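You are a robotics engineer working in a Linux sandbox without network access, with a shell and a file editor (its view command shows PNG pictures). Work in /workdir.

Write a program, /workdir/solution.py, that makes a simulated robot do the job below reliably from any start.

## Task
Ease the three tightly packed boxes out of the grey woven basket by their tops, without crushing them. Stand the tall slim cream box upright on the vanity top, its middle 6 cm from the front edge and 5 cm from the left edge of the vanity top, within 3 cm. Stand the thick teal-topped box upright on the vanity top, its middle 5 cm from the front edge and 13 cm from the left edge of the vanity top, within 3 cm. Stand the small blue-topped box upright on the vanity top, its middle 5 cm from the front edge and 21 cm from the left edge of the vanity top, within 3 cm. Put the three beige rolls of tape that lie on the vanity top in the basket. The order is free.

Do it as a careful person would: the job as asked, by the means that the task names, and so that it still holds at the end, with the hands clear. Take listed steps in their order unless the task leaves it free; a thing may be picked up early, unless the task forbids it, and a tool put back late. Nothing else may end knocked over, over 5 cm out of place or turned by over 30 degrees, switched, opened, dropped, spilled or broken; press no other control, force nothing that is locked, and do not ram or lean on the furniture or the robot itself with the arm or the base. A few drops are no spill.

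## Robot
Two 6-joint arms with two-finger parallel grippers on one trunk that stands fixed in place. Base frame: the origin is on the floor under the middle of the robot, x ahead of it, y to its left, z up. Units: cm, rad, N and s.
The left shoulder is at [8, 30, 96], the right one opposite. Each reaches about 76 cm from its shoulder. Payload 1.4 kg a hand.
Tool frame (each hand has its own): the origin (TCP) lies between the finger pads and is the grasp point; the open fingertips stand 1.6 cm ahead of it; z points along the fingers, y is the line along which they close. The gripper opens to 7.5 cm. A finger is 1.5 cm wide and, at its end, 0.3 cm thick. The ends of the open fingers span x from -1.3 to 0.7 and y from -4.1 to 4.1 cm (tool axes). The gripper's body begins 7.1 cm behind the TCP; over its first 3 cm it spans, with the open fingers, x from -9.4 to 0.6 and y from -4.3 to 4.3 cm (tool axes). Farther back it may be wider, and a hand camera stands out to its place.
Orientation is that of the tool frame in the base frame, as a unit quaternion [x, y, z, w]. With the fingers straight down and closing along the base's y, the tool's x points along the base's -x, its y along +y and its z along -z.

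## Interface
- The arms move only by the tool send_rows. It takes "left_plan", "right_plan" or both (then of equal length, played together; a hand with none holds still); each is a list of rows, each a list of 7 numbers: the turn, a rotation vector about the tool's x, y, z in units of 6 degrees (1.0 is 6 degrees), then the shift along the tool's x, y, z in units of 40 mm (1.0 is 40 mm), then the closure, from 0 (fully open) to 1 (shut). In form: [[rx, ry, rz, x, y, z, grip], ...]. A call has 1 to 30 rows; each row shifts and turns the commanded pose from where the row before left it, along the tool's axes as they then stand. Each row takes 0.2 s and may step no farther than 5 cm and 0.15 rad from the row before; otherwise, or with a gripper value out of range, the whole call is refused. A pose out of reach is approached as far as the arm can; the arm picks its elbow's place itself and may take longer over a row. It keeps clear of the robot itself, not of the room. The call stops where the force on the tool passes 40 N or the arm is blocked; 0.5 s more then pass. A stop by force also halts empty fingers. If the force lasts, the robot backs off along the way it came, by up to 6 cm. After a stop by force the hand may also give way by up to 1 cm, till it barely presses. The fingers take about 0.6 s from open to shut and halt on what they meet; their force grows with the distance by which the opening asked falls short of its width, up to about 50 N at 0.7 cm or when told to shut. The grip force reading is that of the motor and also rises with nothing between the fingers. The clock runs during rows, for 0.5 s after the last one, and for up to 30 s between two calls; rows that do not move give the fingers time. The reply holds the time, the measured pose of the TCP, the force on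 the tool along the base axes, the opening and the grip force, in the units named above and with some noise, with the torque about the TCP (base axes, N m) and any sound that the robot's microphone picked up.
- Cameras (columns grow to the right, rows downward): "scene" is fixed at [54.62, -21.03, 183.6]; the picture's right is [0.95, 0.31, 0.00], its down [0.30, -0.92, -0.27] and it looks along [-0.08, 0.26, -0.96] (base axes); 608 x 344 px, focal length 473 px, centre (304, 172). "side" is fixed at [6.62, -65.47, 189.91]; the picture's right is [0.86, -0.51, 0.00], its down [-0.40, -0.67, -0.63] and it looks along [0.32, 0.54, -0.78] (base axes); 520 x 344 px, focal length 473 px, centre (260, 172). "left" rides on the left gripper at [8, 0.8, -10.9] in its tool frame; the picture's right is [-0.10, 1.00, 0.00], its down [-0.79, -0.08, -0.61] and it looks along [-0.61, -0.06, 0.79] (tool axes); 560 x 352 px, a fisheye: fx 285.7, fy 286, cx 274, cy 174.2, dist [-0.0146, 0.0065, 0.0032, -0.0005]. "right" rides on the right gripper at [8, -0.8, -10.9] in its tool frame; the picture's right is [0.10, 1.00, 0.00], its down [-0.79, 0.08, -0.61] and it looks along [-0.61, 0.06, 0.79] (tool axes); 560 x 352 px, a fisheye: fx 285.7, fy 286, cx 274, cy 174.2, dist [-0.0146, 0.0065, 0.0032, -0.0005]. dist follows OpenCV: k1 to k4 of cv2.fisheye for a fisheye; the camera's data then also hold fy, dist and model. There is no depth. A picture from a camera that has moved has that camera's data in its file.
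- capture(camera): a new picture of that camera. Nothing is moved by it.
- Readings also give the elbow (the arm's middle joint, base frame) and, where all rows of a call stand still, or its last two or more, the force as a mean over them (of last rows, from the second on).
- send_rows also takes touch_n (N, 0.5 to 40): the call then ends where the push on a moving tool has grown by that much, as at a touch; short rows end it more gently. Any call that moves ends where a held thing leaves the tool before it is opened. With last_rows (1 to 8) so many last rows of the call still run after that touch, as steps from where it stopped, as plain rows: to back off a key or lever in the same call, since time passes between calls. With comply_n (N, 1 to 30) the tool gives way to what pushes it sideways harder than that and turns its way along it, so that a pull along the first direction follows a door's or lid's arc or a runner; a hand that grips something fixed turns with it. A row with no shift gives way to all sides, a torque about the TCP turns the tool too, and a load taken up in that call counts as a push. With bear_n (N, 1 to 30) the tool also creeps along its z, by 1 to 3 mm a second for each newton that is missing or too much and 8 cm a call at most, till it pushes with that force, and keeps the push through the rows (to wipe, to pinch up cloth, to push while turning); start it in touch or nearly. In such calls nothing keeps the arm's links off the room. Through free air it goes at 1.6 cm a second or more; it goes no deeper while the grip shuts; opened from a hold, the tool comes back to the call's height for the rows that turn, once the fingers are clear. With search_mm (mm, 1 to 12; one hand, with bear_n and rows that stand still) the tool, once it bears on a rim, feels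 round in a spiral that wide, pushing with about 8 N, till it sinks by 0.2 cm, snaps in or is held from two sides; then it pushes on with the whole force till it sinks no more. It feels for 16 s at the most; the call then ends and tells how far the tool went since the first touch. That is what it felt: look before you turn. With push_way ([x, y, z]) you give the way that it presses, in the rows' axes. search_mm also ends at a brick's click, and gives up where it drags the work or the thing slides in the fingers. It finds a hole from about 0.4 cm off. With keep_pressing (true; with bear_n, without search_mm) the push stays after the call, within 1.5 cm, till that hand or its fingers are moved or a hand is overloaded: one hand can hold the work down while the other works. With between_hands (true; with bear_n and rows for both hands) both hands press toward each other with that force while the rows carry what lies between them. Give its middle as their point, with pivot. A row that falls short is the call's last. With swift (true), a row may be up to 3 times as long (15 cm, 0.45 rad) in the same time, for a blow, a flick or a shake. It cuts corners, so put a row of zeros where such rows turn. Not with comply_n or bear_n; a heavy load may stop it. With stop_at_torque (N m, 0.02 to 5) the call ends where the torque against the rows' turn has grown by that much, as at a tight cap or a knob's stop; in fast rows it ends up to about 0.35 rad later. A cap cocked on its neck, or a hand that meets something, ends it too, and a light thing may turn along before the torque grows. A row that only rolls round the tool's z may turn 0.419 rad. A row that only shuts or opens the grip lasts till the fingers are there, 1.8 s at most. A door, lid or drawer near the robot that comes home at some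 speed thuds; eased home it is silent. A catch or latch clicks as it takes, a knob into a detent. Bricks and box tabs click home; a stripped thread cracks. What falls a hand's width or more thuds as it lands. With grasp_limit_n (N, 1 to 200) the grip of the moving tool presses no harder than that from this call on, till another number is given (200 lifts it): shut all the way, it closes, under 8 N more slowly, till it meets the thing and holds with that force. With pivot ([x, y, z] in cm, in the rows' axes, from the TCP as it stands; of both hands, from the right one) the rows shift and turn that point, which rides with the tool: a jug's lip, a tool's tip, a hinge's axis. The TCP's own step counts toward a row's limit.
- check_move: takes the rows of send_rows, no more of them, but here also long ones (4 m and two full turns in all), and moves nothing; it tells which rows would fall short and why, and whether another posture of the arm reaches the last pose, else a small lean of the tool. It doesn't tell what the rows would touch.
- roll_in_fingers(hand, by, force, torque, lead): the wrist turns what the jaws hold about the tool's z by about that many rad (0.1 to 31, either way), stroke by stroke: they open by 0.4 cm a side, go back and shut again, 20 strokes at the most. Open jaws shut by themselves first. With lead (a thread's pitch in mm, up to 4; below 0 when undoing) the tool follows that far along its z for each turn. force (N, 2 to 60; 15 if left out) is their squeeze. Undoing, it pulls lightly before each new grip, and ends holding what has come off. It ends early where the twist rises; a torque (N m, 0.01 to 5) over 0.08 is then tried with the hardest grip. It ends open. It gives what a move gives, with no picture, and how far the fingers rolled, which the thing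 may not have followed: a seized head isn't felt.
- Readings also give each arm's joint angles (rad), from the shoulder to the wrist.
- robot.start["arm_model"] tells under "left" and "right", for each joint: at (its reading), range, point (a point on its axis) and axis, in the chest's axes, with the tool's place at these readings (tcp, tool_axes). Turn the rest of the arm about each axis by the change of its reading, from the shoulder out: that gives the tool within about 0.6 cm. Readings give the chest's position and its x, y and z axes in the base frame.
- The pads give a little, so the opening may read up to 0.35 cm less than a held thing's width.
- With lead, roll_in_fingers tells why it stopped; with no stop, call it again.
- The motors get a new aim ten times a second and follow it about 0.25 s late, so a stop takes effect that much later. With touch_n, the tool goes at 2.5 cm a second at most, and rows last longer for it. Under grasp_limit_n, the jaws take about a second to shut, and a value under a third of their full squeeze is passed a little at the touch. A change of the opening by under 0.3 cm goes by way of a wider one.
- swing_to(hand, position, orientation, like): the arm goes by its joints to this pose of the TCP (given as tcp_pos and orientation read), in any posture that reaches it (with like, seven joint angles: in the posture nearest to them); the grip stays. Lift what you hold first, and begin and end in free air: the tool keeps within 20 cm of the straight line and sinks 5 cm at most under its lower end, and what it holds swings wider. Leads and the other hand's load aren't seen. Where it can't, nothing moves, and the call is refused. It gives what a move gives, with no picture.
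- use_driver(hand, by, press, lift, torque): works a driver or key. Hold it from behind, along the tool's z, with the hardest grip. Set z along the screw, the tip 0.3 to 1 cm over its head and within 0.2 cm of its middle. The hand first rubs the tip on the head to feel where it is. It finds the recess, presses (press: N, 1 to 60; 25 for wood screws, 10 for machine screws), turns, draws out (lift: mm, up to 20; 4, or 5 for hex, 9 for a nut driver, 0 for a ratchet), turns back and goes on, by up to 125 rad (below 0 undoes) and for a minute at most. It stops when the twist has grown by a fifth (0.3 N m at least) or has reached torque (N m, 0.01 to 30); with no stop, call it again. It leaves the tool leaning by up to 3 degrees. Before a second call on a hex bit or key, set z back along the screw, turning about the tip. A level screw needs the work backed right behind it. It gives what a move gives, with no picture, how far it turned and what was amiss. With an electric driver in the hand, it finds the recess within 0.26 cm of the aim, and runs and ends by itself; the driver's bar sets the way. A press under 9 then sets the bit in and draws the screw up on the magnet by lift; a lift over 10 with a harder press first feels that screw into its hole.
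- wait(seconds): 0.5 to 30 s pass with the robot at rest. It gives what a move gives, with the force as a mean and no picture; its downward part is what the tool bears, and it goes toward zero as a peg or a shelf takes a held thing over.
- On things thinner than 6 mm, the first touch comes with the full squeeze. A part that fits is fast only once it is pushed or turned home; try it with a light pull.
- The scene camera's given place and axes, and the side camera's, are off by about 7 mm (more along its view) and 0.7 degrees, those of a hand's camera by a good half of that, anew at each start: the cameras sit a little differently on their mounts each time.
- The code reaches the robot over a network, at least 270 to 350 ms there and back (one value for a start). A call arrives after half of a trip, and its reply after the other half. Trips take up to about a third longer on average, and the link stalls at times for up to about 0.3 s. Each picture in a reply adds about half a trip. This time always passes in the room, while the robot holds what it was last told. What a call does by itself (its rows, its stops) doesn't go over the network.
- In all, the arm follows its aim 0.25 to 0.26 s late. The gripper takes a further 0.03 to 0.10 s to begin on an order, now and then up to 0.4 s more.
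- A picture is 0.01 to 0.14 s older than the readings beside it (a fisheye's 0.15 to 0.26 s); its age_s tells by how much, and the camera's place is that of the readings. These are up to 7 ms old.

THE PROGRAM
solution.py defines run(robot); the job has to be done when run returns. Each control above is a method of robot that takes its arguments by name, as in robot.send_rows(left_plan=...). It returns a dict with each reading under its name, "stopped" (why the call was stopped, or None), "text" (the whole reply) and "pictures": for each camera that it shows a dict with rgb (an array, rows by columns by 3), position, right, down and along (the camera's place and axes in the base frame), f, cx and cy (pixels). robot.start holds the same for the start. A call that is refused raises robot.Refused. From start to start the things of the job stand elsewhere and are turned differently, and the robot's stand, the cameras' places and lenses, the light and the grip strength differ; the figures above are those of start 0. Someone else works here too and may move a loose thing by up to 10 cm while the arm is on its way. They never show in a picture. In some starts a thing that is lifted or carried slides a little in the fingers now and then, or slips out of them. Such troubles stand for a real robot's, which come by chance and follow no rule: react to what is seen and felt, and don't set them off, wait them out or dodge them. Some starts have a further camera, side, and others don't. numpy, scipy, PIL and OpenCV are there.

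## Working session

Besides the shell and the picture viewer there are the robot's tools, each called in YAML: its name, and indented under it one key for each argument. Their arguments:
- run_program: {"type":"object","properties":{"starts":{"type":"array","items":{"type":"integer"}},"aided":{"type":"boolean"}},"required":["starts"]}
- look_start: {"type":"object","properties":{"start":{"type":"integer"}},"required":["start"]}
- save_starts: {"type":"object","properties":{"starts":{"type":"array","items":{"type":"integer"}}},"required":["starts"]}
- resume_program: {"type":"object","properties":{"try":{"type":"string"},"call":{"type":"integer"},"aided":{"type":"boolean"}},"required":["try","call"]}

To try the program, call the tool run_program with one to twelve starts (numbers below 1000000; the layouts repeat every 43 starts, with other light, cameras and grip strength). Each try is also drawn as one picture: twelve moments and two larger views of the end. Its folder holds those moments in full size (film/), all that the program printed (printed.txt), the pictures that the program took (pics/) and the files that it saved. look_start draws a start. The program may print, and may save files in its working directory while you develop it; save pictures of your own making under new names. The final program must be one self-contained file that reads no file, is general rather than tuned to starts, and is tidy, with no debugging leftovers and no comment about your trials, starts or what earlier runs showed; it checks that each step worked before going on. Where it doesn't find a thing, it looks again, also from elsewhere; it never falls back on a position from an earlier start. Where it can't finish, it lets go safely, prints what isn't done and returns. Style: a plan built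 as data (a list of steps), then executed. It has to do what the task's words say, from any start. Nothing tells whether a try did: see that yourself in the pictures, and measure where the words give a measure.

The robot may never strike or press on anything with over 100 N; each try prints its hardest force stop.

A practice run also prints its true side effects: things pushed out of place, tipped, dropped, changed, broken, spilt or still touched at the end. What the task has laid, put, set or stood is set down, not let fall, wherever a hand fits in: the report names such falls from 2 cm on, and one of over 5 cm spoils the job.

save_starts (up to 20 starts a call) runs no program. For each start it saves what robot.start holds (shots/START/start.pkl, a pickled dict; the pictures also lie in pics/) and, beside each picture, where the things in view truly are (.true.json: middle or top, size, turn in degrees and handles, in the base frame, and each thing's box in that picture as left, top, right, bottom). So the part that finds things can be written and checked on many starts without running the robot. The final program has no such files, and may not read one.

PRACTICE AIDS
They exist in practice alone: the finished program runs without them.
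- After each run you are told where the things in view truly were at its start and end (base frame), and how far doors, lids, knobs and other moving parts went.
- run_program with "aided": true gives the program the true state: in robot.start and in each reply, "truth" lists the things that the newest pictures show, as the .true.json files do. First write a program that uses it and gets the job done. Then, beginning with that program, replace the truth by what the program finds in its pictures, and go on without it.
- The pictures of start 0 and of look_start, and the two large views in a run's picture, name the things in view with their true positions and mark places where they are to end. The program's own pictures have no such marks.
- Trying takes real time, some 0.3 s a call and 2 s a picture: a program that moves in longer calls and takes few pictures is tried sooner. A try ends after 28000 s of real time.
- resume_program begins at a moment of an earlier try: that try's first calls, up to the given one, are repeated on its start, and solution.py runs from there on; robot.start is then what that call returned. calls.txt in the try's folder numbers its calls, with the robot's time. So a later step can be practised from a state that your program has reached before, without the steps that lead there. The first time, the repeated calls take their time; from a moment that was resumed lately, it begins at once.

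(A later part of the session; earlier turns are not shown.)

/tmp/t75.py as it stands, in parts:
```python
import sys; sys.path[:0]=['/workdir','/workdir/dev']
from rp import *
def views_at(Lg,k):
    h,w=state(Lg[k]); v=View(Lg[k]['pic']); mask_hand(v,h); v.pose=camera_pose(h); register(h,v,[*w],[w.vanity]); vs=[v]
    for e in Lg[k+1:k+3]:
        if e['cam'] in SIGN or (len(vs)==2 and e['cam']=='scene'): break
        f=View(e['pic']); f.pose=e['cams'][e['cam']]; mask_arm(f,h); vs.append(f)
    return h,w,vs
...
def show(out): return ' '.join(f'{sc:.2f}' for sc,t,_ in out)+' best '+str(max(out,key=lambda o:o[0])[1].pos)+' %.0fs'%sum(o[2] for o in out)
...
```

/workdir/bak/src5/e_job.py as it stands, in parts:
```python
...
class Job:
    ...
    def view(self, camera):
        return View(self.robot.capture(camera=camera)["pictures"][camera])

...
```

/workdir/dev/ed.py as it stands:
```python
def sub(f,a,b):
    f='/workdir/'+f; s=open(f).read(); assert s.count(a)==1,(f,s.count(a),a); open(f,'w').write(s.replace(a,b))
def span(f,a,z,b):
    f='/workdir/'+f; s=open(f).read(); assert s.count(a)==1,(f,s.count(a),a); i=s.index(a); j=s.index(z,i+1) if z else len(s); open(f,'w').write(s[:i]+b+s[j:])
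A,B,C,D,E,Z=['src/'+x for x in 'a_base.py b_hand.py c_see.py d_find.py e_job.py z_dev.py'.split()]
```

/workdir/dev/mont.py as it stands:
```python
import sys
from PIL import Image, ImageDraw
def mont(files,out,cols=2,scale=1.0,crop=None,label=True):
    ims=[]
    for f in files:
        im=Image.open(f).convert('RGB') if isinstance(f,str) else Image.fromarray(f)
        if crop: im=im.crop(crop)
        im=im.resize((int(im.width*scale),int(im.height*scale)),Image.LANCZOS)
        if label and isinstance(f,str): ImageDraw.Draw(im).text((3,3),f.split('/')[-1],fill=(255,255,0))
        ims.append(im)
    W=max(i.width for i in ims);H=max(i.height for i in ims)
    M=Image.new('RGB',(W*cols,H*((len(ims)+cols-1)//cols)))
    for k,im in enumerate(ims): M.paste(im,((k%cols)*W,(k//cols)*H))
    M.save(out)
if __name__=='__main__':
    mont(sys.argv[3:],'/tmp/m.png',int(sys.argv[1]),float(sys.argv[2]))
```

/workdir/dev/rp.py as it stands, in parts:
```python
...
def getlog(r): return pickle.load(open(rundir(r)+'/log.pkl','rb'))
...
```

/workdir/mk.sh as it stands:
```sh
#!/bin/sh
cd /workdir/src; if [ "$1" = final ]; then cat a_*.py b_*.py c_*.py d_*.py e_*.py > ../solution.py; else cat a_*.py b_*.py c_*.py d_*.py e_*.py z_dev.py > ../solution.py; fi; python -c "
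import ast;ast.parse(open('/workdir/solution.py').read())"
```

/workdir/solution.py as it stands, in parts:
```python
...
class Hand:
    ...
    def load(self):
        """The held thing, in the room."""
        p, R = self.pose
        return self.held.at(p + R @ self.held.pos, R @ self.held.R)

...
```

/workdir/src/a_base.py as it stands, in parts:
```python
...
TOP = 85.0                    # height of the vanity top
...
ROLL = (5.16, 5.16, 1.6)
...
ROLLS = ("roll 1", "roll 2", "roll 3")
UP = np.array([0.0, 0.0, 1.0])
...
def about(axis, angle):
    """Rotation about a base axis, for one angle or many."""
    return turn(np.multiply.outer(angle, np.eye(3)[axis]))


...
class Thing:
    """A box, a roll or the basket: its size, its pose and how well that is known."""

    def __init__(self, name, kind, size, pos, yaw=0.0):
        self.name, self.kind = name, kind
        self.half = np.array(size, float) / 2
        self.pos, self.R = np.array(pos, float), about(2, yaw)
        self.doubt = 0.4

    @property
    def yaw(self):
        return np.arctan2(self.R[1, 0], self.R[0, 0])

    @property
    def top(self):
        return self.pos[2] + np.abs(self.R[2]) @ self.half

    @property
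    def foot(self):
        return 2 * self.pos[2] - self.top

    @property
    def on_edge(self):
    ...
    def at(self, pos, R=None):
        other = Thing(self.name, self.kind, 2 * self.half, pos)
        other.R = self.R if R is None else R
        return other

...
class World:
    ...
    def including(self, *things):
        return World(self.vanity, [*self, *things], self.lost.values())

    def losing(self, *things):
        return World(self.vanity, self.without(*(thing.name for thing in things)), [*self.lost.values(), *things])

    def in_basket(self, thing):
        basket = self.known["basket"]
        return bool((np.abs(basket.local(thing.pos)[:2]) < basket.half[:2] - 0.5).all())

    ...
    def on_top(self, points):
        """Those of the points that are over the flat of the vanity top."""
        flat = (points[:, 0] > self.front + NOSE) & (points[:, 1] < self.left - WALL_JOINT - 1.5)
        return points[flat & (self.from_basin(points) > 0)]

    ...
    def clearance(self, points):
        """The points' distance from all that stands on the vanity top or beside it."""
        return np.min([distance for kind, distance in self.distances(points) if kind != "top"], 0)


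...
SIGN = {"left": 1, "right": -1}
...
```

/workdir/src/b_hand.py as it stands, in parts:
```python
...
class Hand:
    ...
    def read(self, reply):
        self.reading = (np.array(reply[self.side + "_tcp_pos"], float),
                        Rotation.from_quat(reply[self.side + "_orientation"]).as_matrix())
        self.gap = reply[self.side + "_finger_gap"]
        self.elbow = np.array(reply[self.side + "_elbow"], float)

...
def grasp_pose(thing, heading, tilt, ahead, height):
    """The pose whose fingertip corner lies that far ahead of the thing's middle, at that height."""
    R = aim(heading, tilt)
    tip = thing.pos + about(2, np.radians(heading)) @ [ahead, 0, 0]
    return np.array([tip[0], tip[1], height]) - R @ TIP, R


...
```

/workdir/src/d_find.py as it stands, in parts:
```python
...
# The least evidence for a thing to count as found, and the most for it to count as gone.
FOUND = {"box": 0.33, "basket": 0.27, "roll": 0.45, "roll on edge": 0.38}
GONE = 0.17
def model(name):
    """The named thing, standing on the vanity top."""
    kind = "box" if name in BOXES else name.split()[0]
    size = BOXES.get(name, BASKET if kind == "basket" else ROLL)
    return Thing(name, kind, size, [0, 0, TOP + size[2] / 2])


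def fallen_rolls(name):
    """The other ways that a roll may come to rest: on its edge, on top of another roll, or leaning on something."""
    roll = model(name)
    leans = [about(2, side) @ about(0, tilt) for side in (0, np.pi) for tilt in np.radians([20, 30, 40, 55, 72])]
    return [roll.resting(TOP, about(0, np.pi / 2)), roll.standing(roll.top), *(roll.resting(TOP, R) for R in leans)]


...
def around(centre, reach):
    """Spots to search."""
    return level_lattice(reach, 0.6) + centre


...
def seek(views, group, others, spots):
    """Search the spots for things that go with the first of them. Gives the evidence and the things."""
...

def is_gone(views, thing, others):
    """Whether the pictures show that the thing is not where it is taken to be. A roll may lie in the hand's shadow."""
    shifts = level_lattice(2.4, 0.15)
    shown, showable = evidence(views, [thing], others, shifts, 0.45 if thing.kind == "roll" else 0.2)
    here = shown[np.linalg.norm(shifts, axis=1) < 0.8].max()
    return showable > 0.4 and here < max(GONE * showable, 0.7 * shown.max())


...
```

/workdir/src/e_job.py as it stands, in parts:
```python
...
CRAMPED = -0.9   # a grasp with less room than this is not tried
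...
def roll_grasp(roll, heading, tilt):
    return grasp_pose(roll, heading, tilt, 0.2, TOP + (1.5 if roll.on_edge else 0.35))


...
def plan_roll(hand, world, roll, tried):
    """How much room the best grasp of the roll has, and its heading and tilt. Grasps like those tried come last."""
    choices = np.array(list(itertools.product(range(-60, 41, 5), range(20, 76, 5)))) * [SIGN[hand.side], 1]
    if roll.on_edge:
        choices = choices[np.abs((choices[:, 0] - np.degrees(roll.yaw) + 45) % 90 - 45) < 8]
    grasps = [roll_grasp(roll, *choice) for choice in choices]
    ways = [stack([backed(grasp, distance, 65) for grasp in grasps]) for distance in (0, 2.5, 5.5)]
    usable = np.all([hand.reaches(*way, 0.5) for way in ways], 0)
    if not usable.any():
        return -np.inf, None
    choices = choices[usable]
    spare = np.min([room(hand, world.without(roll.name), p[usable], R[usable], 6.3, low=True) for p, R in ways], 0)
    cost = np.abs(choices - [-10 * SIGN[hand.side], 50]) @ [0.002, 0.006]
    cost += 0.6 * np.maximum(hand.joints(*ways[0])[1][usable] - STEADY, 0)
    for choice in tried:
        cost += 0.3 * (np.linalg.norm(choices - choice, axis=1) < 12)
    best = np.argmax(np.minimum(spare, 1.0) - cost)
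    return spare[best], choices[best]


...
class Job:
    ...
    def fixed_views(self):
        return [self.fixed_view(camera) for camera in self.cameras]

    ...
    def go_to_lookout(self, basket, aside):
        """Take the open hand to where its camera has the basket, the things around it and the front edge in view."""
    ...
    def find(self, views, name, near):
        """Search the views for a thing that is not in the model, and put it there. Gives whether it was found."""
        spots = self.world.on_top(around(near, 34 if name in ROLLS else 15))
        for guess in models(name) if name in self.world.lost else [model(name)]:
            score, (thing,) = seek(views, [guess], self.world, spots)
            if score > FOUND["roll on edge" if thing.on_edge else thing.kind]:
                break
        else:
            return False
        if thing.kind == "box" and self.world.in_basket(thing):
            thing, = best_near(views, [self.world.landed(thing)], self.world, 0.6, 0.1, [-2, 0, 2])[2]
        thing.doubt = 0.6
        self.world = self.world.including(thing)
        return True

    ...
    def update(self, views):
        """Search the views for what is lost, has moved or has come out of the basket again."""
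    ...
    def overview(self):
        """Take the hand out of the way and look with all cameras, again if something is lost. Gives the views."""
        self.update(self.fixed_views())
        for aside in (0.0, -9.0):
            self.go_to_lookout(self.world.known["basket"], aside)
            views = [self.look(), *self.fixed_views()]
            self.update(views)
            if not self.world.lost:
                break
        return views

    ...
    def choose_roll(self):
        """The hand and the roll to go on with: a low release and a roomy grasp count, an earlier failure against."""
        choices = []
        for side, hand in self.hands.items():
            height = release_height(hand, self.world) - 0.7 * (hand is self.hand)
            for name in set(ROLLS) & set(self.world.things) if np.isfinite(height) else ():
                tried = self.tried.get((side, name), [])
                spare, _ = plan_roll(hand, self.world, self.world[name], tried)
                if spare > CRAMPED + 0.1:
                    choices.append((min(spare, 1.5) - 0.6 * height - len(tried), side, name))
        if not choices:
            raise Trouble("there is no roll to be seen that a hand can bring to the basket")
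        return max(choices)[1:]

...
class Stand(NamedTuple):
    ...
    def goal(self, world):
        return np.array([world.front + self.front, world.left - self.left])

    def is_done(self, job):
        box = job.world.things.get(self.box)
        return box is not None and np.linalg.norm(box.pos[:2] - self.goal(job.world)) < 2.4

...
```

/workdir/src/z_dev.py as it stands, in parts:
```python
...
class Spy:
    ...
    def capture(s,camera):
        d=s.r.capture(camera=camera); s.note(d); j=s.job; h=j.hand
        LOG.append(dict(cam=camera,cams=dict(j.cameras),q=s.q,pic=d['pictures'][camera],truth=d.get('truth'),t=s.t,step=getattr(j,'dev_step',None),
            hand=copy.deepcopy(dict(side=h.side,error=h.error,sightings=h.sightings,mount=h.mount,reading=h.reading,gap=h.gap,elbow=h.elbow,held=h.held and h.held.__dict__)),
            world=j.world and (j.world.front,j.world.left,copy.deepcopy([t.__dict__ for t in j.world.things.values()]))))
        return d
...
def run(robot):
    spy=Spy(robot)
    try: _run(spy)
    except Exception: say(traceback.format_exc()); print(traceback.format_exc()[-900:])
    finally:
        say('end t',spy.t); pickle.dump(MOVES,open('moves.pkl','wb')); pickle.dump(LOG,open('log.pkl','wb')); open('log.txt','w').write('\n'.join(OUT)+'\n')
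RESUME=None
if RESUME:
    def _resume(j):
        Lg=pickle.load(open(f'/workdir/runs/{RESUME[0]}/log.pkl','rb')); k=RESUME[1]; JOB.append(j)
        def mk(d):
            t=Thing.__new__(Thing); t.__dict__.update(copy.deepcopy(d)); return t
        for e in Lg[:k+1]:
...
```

```bash
cd /workdir; cat > /tmp/e15.py <<'EOF'
import sys; sys.path.insert(0,'/workdir/dev')
from ed import *
sub(A,'''    @property
    def is_round(self):''','''    @property
    def is_stacked(self):
        return self.kind == "roll" and self.foot > TOP + 0.6 * ROLL[2]

    @property
    def is_round(self):''')
sub(D,'''"roll": 0.45, "roll on edge": 0.38}''','''"roll": 0.45, "askew": 0.4, "stacked": 0.58}''')
sub(D,'''def is_gone(views''','''def seek_likeliest(views, guesses, world, spots):
    """Search the spots for a thing that may rest in any of these ways. Gives it, or None if it does not show."""
    best = (0.0, None)
    for guess in guesses:
        places = spots * [1, 1, 0] + guess.pos[2] * UP
        if guess.is_askew and abs(guess.R[2, 2]) > 0.1:   # it needs something to rest on
            places = places[world.clearance(places) < guess.half[0]]
        score, (thing,) = seek(views, [guess], world, places)
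        needed = FOUND["stacked" if guess.is_stacked else "askew" if guess.is_askew else guess.kind]
        best = max(best, (score - needed, thing), key=lambda pair: pair[0])
    return best[1]


def is_gone(views''')
span(E,'''        spots = self.world.on_top(around(near, 34 if name in ROLLS else 15))''','''        if thing.kind == "box" and self.world.in_basket(thing):''','''        guesses = [model(name)]
        if name in ROLLS and name in self.world.lost and any(view.fisheye is not None for view in views):
            guesses += fallen_rolls(name)
        spots = self.world.on_top(around(near, 34 if name in ROLLS else 15))
        thing = seek_likeliest(views, guesses, self.world, spots)
        if thing is None:
            return False
''')
sub(E,'''        self.update(self.fixed_views())
        for aside in (0.0, -9.0):
            self.go_to_lookout(self.world.known["basket"], aside)
''','''        unsure = [name for name in ROLLS if name in self.world.lost]   # only the hand's camera tells how they rest
        self.update(self.fixed_views())
        self.world = self.world.losing(*(self.world.known[name] for name in unsure))
        for aside in (0.0, -9.0):
            self.go_to_lookout(self.world.known["basket"], aside)
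''')
sub(E,'''    return grasp_pose(roll, heading, tilt, 0.2, TOP + (1.5 if roll.on_edge else 0.35))''','''    below_middle = 1.1 if roll.on_edge else 0.25 if roll.is_stacked else 0.45
    return grasp_pose(roll, heading, tilt, 0.2, roll.pos[2] - below_middle)''')
sub(E,'''    if roll.on_edge:
        choices = choices[np.abs((choices[:, 0] - np.degrees(roll.yaw) + 45) % 90 - 45) < 8]
''','''    along_axis = np.abs(about(2, np.radians(choices[:, 0]))[:, :, 1] @ roll.R[:, 2])
    choices = choices[(along_axis < 0.18) | (along_axis > 0.99)]   # the pads must meet it squarely
    if not len(choices):
        return -np.inf, None
''')
sub(E,'''                tried = self.tried.get((side, name), [])
                spare, _ = plan_roll(hand, self.world, self.world[name], tried)
                if spare > CRAMPED + 0.1:
                    choices.append((min(spare, 1.5) - 0.6 * height - len(tried), side, name))''','''                roll, tried = self.world[name], self.tried.get((side, name), [])
                spare, _ = plan_roll(hand, self.world, roll, tried)
                if spare > CRAMPED + 0.1:
                    choices.append((min(spare, 1.5) + 1.5 * roll.is_askew - 0.6 * height - len(tried), side, name))''')
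sub(E,'''        """The hand and the roll to go on with: a low release and a roomy grasp count, an earlier failure against."""''','''        """The hand and the roll to go on with.

        A roomy grasp, a low release and a roll that lies askew count for them, an earlier failure against.
        """''')
sub(E,'self.goal(job.world)) < 2.4','self.goal(job.world)) < 2.3')
EOF
python /tmp/e15.py && ./mk.sh && awk 'length>120{print FILENAME": "FNR}' src/[a-e]*.py
cat > /tmp/t77.py <<'EOF'
exec(open('/tmp/t75.py').read().split("if __name__")[0])
Lg=getlog('038_start1004')
for k in (202,205,217):
    h,w,vs=views_at(Lg,k); t0=time.process_time()
    w=w.losing(model('roll 9').at(w['basket'].pos))
    t=seek_likeliest(vs,[model('roll 9'),*fallen_rolls('roll 9')],w,w.on_top(around(w['basket'].pos,34)))
    print(k,t and (t.pos,t.is_stacked,t.is_askew),time.process_time()-t0,[(x.name,x.pos) for x in w if x.kind=='roll'],[(x['centre'],x['tilt']) for x in Lg[k]['truth'] if 'roll' in x['name']])
    if t:
        w2=w.including(t)
        for side in SIGN:
            hh=copy.deepcopy(h); hh.side=side
            print(side,[(x.name,plan_roll(hh,w2,x,[])) for x in w2 if x.kind=='roll'])
EOF
python /tmp/t77.py; grep -n "" runs/038_start1004/log.txt | sed -n '/slipped/,+12p' | head -40
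```

```text
202 (array([65.63, -6.54, 87.4 ]), np.True_, np.True_) 4.162232412 [('roll 1', array([65.47, -6.83, 85.8 ])), ('roll 3', array([59.65, -7.77, 85.8 ]))] [([65.5, -6.5, 85.8], 0), ([59.7, -7.5, 85.8], 0), ([65.6, -6.2, 87.4], 180)]
left [('roll 1', (np.float64(-0.00323449444726015), array([ 5, 75]))), ('roll 3', (np.float64(1.055660887759257), array([ 0, 60]))), ('roll 9', (np.float64(-0.14611119412236406), array([ 5, 75])))]
right [('roll 1', (np.float64(0.049322913990421935), array([20, 50]))), ('roll 3', (np.float64(1.1623884916279184), array([15, 50]))), ('roll 9', (np.float64(0.43742205645499826), array([40, 50])))]
205 None 3.6547487180000005 [('roll 1', array([65.47, -6.85, 85.8 ])), ('roll 3', array([59.64, -7.76, 85.8 ]))] [([65.5, -6.5, 85.8], 0), ([59.7, -7.5, 85.8], 0), ([65.6, -6.2, 87.4], 180)]
217 (array([65.53, -6.54, 87.4 ]), np.True_, np.True_) 4.025027874999999 [('roll 1', array([65.48, -6.85, 85.8 ]))] [([65.5, -6.5, 85.8], 0), ([72.6, 5.5, 87.8], 90), ([65.6, -6.2, 87.4], 180)]
left [('roll 1', (np.float64(-0.33052803596846503), array([ 0, 75]))), ('roll 9', (np.float64(-0.05729369902939485), array([ 5, 75])))]
right [('roll 1', (np.float64(0.01871251879104624), array([25, 50]))), ('roll 9', (np.float64(0.38041889443893623), array([40, 50])))]
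```

```bash
cd /workdir; grep -n -E "TROUBLE|==|HEARD|~roll" runs/038_start1004/log.txt | head -50; python - <<'EOF'
import sys; sys.path[:0]=['/workdir','/workdir/dev']
from rp import *
Lg=getlog('038_start1004')
for k in range(194,208): e=Lg[k]; print(k,e['cam'],e['t'],e['hand']['side'],e['hand']['gap'],e['hand']['held'] is not None,[d['name'] for d in e['world'][2]])
EOF
head -5 runs/038_start1004/calls.txt; wc -l runs/038_start1004/calls.txt
```

```text
13:== stand_box cream t11
14:== use left t11
47:== stand_box teal t158
48:== use left t158
82:== stand_box blue t284
83:== use left t284
95:   TROUBLE in move a move was stopped: stopped in row 7 (left hand): the held thing left the tool; the commanded pose is now the measured one
96:   TROUBLE in stand_box a move was stopped: stopped in row 7 (left hand): the held thing left the tool; the commanded pose is now the measured one
97:== recover t370
98:== overview t373
106:== stand_box blue t380
107:== use left t380
139:== stow_roll t520
149:== use right t520
161:   TROUBLE in move a move was stopped: stopped in row 15 (right hand): the held thing left the tool; the commanded pose is now the measured one
162:   TROUBLE in stow_roll a move was stopped: stopped in row 15 (right hand): the held thing left the tool; the commanded pose is now the measured one
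163:== recover t572
164:== overview t575
166:      ~roll [65.6, -6.2, 87.4] 180
175:== stow_roll t588
183:== use right t588
192:      ~roll [70.9, 1.8, 96.7] 24
197:== overview t633
198:      ~roll [72.6, 5.5, 87.8] 90
210:== stow_roll t647
216:== use right t647
220:   TROUBLE in close_in the roll 1 is not where it should be
221:   TROUBLE in stow_roll the roll 1 is not where it should be
222:== recover t657
223:== overview t661
232:== stow_roll t674
238:   TROUBLE in stow_roll there is no roll to be seen that a hand can bring to the basket
239:== recover t674
240:== overview t681
249:== stow_roll t693
255:   TROUBLE in stow_roll there is no roll to be seen that a hand can bring to the basket
256:== recover t693
257:== overview t699
266:== stow_roll t710
272:   TROUBLE in stow_roll there is no roll to be seen that a hand can bring to the basket
273:== recover t710
274:== overview t717
283:== stow_roll t728
289:   TROUBLE in stow_roll there is no roll to be seen that a hand can bring to the basket
290:== recover t728
291:== overview t734
300:== stow_roll t746
306:   TROUBLE in stow_roll there is no roll to be seen that a hand can bring to the basket
307:== recover t746
308:== overview t752
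194 scene 520.4 left 3.34 False ['basket', 'roll 1', 'roll 2', 'roll 3', 'cream', 'teal', 'blue']
195 right 545.4 right 7.5 False ['basket', 'roll 1', 'roll 2', 'roll 3', 'cream', 'teal', 'blue']
196 scene 553.7 right 6.6 False ['basket', 'roll 1', 'roll 2', 'roll 3', 'cream', 'teal', 'blue']
197 right 553.7 right 6.6 False ['basket', 'roll 1', 'roll 2', 'roll 3', 'cream', 'teal', 'blue']
198 right 557.8 right 6.6 False ['basket', 'roll 1', 'roll 2', 'roll 3', 'cream', 'teal', 'blue']
199 right 560.1 right 6.6 False ['basket', 'roll 1', 'roll 2', 'roll 3', 'cream', 'teal', 'blue']
200 scene 575.1 right 0.0 False ['basket', 'roll 1', 'roll 3', 'cream', 'teal', 'blue']
201 side 575.1 right 0.0 False ['basket', 'roll 1', 'roll 3', 'cream', 'teal', 'blue']
202 right 581.7 right 7.5 False ['basket', 'roll 1', 'roll 3', 'cream', 'teal', 'blue']
203 scene 581.7 right 7.5 False ['basket', 'roll 1', 'roll 3', 'cream', 'teal', 'blue']
204 side 581.7 right 7.5 False ['basket', 'roll 1', 'roll 3', 'cream', 'teal', 'blue']
205 right 588.1 right 7.5 False ['basket', 'roll 1', 'roll 3', 'cream', 'teal', 'blue']
206 scene 588.1 right 7.5 False ['basket', 'roll 1', 'roll 3', 'cream', 'teal', 'blue']
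207 side 588.1 right 7.5 False ['basket', 'roll 1', 'roll 3', 'cream', 'teal', 'blue']
1 1.5 s send_rows
2 3.5 s send_rows
3 3.9 s capture
4 9.9 s send_rows
5 11.2 s send_rows
631 runs/038_start1004/calls.txt
```

```bash
cd /workdir; awk '$2>565 && $2<590' runs/038_start1004/calls.txt; sed -i "s/^RESUME=None/RESUME=('038_start1004',202,0)/" src/z_dev.py; ./mk.sh; sed -i "s/^RESUME=.*/RESUME=None/" src/z_dev.py; grep -n "^RESUME" solution.py; mkdir -p bak/src8a; cp src/* bak/src8a/
```

```text
481 565.3 s send_rows
482 571.9 s send_rows
483 573.1 s send_rows
484 575.1 s send_rows
485 575.5 s capture
486 576.0 s capture
487 580.0 s send_rows
488 581.7 s send_rows
489 582.0 s capture
490 583.1 s capture
491 583.6 s capture
492 586.9 s send_rows
493 588.1 s send_rows
494 588.4 s capture
1986:RESUME=('038_start1004',202,0)
```

resume_program:
  try: "038_start1004"
  call: 488
  aided: true

```text
start 1004: the program ran to its end; ended at 582 s after 0 calls; force stops 0; side effects: none; picture: runs/039_start1004/film.png
truly, at the start (base frame, cm): scent refill box middle [72.2, 2.2, 94.5], turned 0.0 degrees; vanity top left end top [71.0, 8.5, 85.0], turned -90.0 degrees; cotton buds box middle [72.2, 6.6, 92.8], turned 0.0 degrees; gauze box middle [72.2, -0.7, 90.3], turned 0.0 degrees; plaster tape roll middle [65.5, -6.5, 85.8], turned -90.0 degrees; woven basket middle [72.2, 3.5, 89.4], turned -90.0 degrees; plaster tape roll middle [59.7, -7.5, 85.8], turned -90.0 degrees; plaster tape roll middle [59.7, -13.5, 85.8], turned -90.0 degrees; hand brush middle [50.2, 48.2, 74.8], turned -90.0 degrees; dustpan middle [53.2, 48.2, 73.6], turned -90.0 degrees; candle glass middle [64.8, 35.8, 111.7], turned -90.0 degrees; first aid tin middle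 [61.2, 46.8, 111.1], turned -90.0 degrees; room spray bottle middle [65.4, 23.3, 117.9], turned -160.0 degrees
truly, at the end (base frame, cm): scent refill box middle [61.6, 15.4, 94.1], turned 14.0 degrees; vanity top left end top [71.0, 8.5, 85.0], turned -90.0 degrees; cotton buds box middle [61.7, 8.1, 92.4], turned 7.0 degrees; gauze box middle [61.5, 0.4, 89.9], turned 1.0 degrees; plaster tape roll middle [65.5, -6.5, 85.8], turned -90.0 degrees; woven basket middle [72.0, 3.7, 89.4], turned -90.0 degrees; plaster tape roll middle [59.7, -7.5, 85.8], turned -90.0 degrees; plaster tape roll middle [65.6, -6.2, 87.4], turned -62.0 degrees; room spray bottle middle [65.4, 23.3, 117.9], turned -160.0 degrees; first aid tin middle [61.2, 46.8, 111.1], turned -90.0 degrees; candle glass middle [64.8, 35.8, 111.7], turned -90.0 degrees; first aid tin lid middle [61.2, 46.8, 115.5], turned to -0.0 degrees (shut 0.0, open 100.0); spray trigger middle [64.5, 25.8, 123.8], turned to -0.0 degrees (shut 0.0, open 22.0); hand brush middle [50.2, 48.2, 74.8], turned -90.0 degrees
truly, parts that move: soap dispenser pump slides from 0 (shut) to 14 (open) mm: -0 at the start, -0 to -0 on the way, -0 at the end; basin tap lever turns from 0 (shut) to 25 (open) degrees: -0 at the start, -0 to -0 on the way, -0 at the end; left vanity door turns from 0 (shut) to 88 (open) degrees: 0 at the start, 0 to 0 on the way, 0 at the end; first aid tin lid turns from 0 (shut) to 100 (open) degrees: -0 at the start, -0 to -0 on the way, -0 at the end; spray trigger turns from 0 (shut) to 22 (open) degrees: -0 at the start, -0 to -0 on the way, -0 at the end
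Traceback (most recent call last):
  File "solution.py", line 1982, in run
    try: _run(spy)
         ~~~~^^^^^
  File "solution.py", line 1849, in run
    job = Job(robot)
  File "solution.py", line 1906, in g
    try: r=f(self,*a,**k)
           ~^^^^^^^^^^^^^
  File "solution.py", line 1360, in __init__
    self.hands = {side: Hand(robot, side) for side in SIGN}
                        ~~~~^^^^^^^^^^^^^
  File "solution.py", line 368, in __init__
    self.eye = (robot.start["pictures"][side]["position"] - self.reading[0]) @ self.reading[1]   # as it is read
                ~~~~~~~~~~~~~~~~~~~~~~~^^^^^^
KeyError: 'left'
```

```bash
cd /workdir; python - <<'EOF'
import pickle,glob,collections
print(collections.Counter(tuple(sorted(pickle.load(open(f,'rb'))['pictures'])) for f in glob.glob('shots/*/start.pkl')))
import sys; sys.path.insert(0,'/workdir/dev')
from ed import *
sub(Z,'''    spy=Spy(robot)
''','''    if RESUME:
        robot.start.setdefault('pictures',{})
        for c in ('left','right'): robot.start['pictures'][c]=robot.capture(camera=c)['pictures'][c]
    spy=Spy(robot)
''')
EOF
sed -i "s/^RESUME=None/RESUME=('038_start1004',202,0)/" src/z_dev.py; ./mk.sh; sed -i "s/^RESUME=.*/RESUME=None/" src/z_dev.py; grep -n "^RESUME" solution.py
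```

```text
Counter({('left', 'right', 'scene', 'side'): 58, ('left', 'right', 'scene'): 2})
1989:RESUME=('038_start1004',202,0)
```

resume_program:
  try: "038_start1004"
  call: 488
  aided: true

```text
start 1004: the program ran to its end; ended at 745 s after 101 calls; force stops 0; side effects: none; picture: runs/040_start1004/film.png
truly, at the start (base frame, cm): scent refill box middle [72.2, 2.2, 94.5], turned 0.0 degrees; vanity top left end top [71.0, 8.5, 85.0], turned -90.0 degrees; cotton buds box middle [72.2, 6.6, 92.8], turned 0.0 degrees; gauze box middle [72.2, -0.7, 90.3], turned 0.0 degrees; plaster tape roll middle [65.5, -6.5, 85.8], turned -90.0 degrees; woven basket middle [72.2, 3.5, 89.4], turned -90.0 degrees; plaster tape roll middle [59.7, -7.5, 85.8], turned -90.0 degrees; plaster tape roll middle [59.7, -13.5, 85.8], turned -90.0 degrees; hand brush middle [50.2, 48.2, 74.8], turned -90.0 degrees; dustpan middle [53.2, 48.2, 73.6], turned -90.0 degrees; candle glass middle [64.8, 35.8, 111.7], turned -90.0 degrees; first aid tin middle [61.2, 46.8, 111.1], turned -90.0 degrees; room spray bottle middle [65.4, 23.3, 117.9], turned -160.0 degrees
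truly, at the end (base frame, cm): scent refill box middle [61.6, 15.4, 94.1], turned 14.0 degrees; vanity top left end top [71.0, 8.5, 85.0], turned -90.0 degrees; cotton buds box middle [61.7, 8.1, 92.4], turned 7.0 degrees; gauze box middle [61.5, 0.4, 89.9], turned 1.0 degrees; plaster tape roll middle [69.7, 1.6, 87.4], turned -75.0 degrees; woven basket middle [72.1, 3.7, 89.4], turned -90.0 degrees; plaster tape roll middle [74.5, 4.8, 87.1], turned -100.0 degrees; plaster tape roll middle [72.6, 1.2, 86.2], turned 163.0 degrees; room spray bottle middle [65.4, 23.3, 117.9], turned -160.0 degrees; first aid tin middle [61.2, 46.8, 111.1], turned -90.0 degrees; candle glass middle [64.8, 35.8, 111.7], turned -90.0 degrees; first aid tin lid middle [61.2, 46.8, 115.5], turned to -0.0 degrees (shut 0.0, open 100.0); spray trigger middle [64.5, 25.8, 123.8], turned to -0.0 degrees (shut 0.0, open 22.0); hand brush middle [50.2, 48.2, 74.8], turned -90.0 degrees
truly, parts that move: first aid tin lid turns from 0 (shut) to 100 (open) degrees: -0 at the start, -0 to -0 on the way, -0 at the end; spray trigger turns from 0 (shut) to 22 (open) degrees: -0 at the start, -0 to -0 on the way, -0 at the end; soap dispenser pump slides from 0 (shut) to 14 (open) mm: -0 at the start, -0 to -0 on the way, -0 at the end; basin tap lever turns from 0 (shut) to 25 (open) degrees: -0 at the start, -0 to -0 on the way, -0 at the end; left vanity door turns from 0 (shut) to 88 (open) degrees: 0 at the start, 0 to 0 on the way, 0 at the end
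```

```bash
cd /workdir; ./lg 040_start1004 | head -70; ./mk.sh final; python -m pyflakes solution.py 2>&1 | head; awk 'length>120{print FILENAME": "FNR}' solution.py; python - <<'EOF'
import re,ast
s=open('/workdir/solution.py').read()
names=[n.name for n in ast.walk(ast.parse(s)) if isinstance(n,(ast.FunctionDef,ast.ClassDef))]
names+=re.findall(r'^([A-Z_]+)\b',s,re.M)
print([n for n in names if len(re.findall(r'\b'+n+r'\b',s))<2])
EOF
mkdir -p bak/src8; cp src/* bak/src8/; cp solution.py bak/solution8.py; wc solution.py
```

```text
#### /workdir/runs/040_start1004
      ~roll [65.5, -6.5, 85.8] 0
      ~roll [59.7, -7.5, 85.8] 0
      ~roll [65.6, -6.2, 87.4] 180
== overview t582
    seek roll 2 0.75 [65.4 -6.6 87.4] 0
== stow_roll t587
== use right t587
  take roll 2 gap 4.96
      ~roll [71.3, 2.1, 96.9] 157
    load depth 2.4 tilt -18 off[-0.8 -0.5 0.1] 0.1s
== overview t640
      ~roll [72.7, 1.2, 86.2] 0
    beige 0.0
    beige 14.1
    beige 2.5
== stow_roll t647
== use right t647
  take roll 3 gap 4.95
    route slow 1.6s 3
      ~roll [70.8, 1.2, 96.8] 24
    load depth 2.3 tilt -23 off[-0.3 -0.1 -0.1] 0.1s
== overview t687
      ~roll [74.3, 4.4, 87.2] 28
    beige 0.0
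    beige 27.3
    beige 15.0
== stow_roll t695
== use right t695
  take roll 1 gap 5.03
    load depth 1.3 tilt -4 off[-0.0 -0.6 0.0] 0.0s
== overview t730
      ~roll [69.7, 1.6, 87.4] 33
      ~roll [74.5, 4.8, 87.1] 25
    beige 0.0
    beige 27.7
    beige 17.5
== overview t737
end t 743.4
python3.13: No module named pyflakes
['__getitem__', '__iter__']
 1857 10971 88235 solution.py
```

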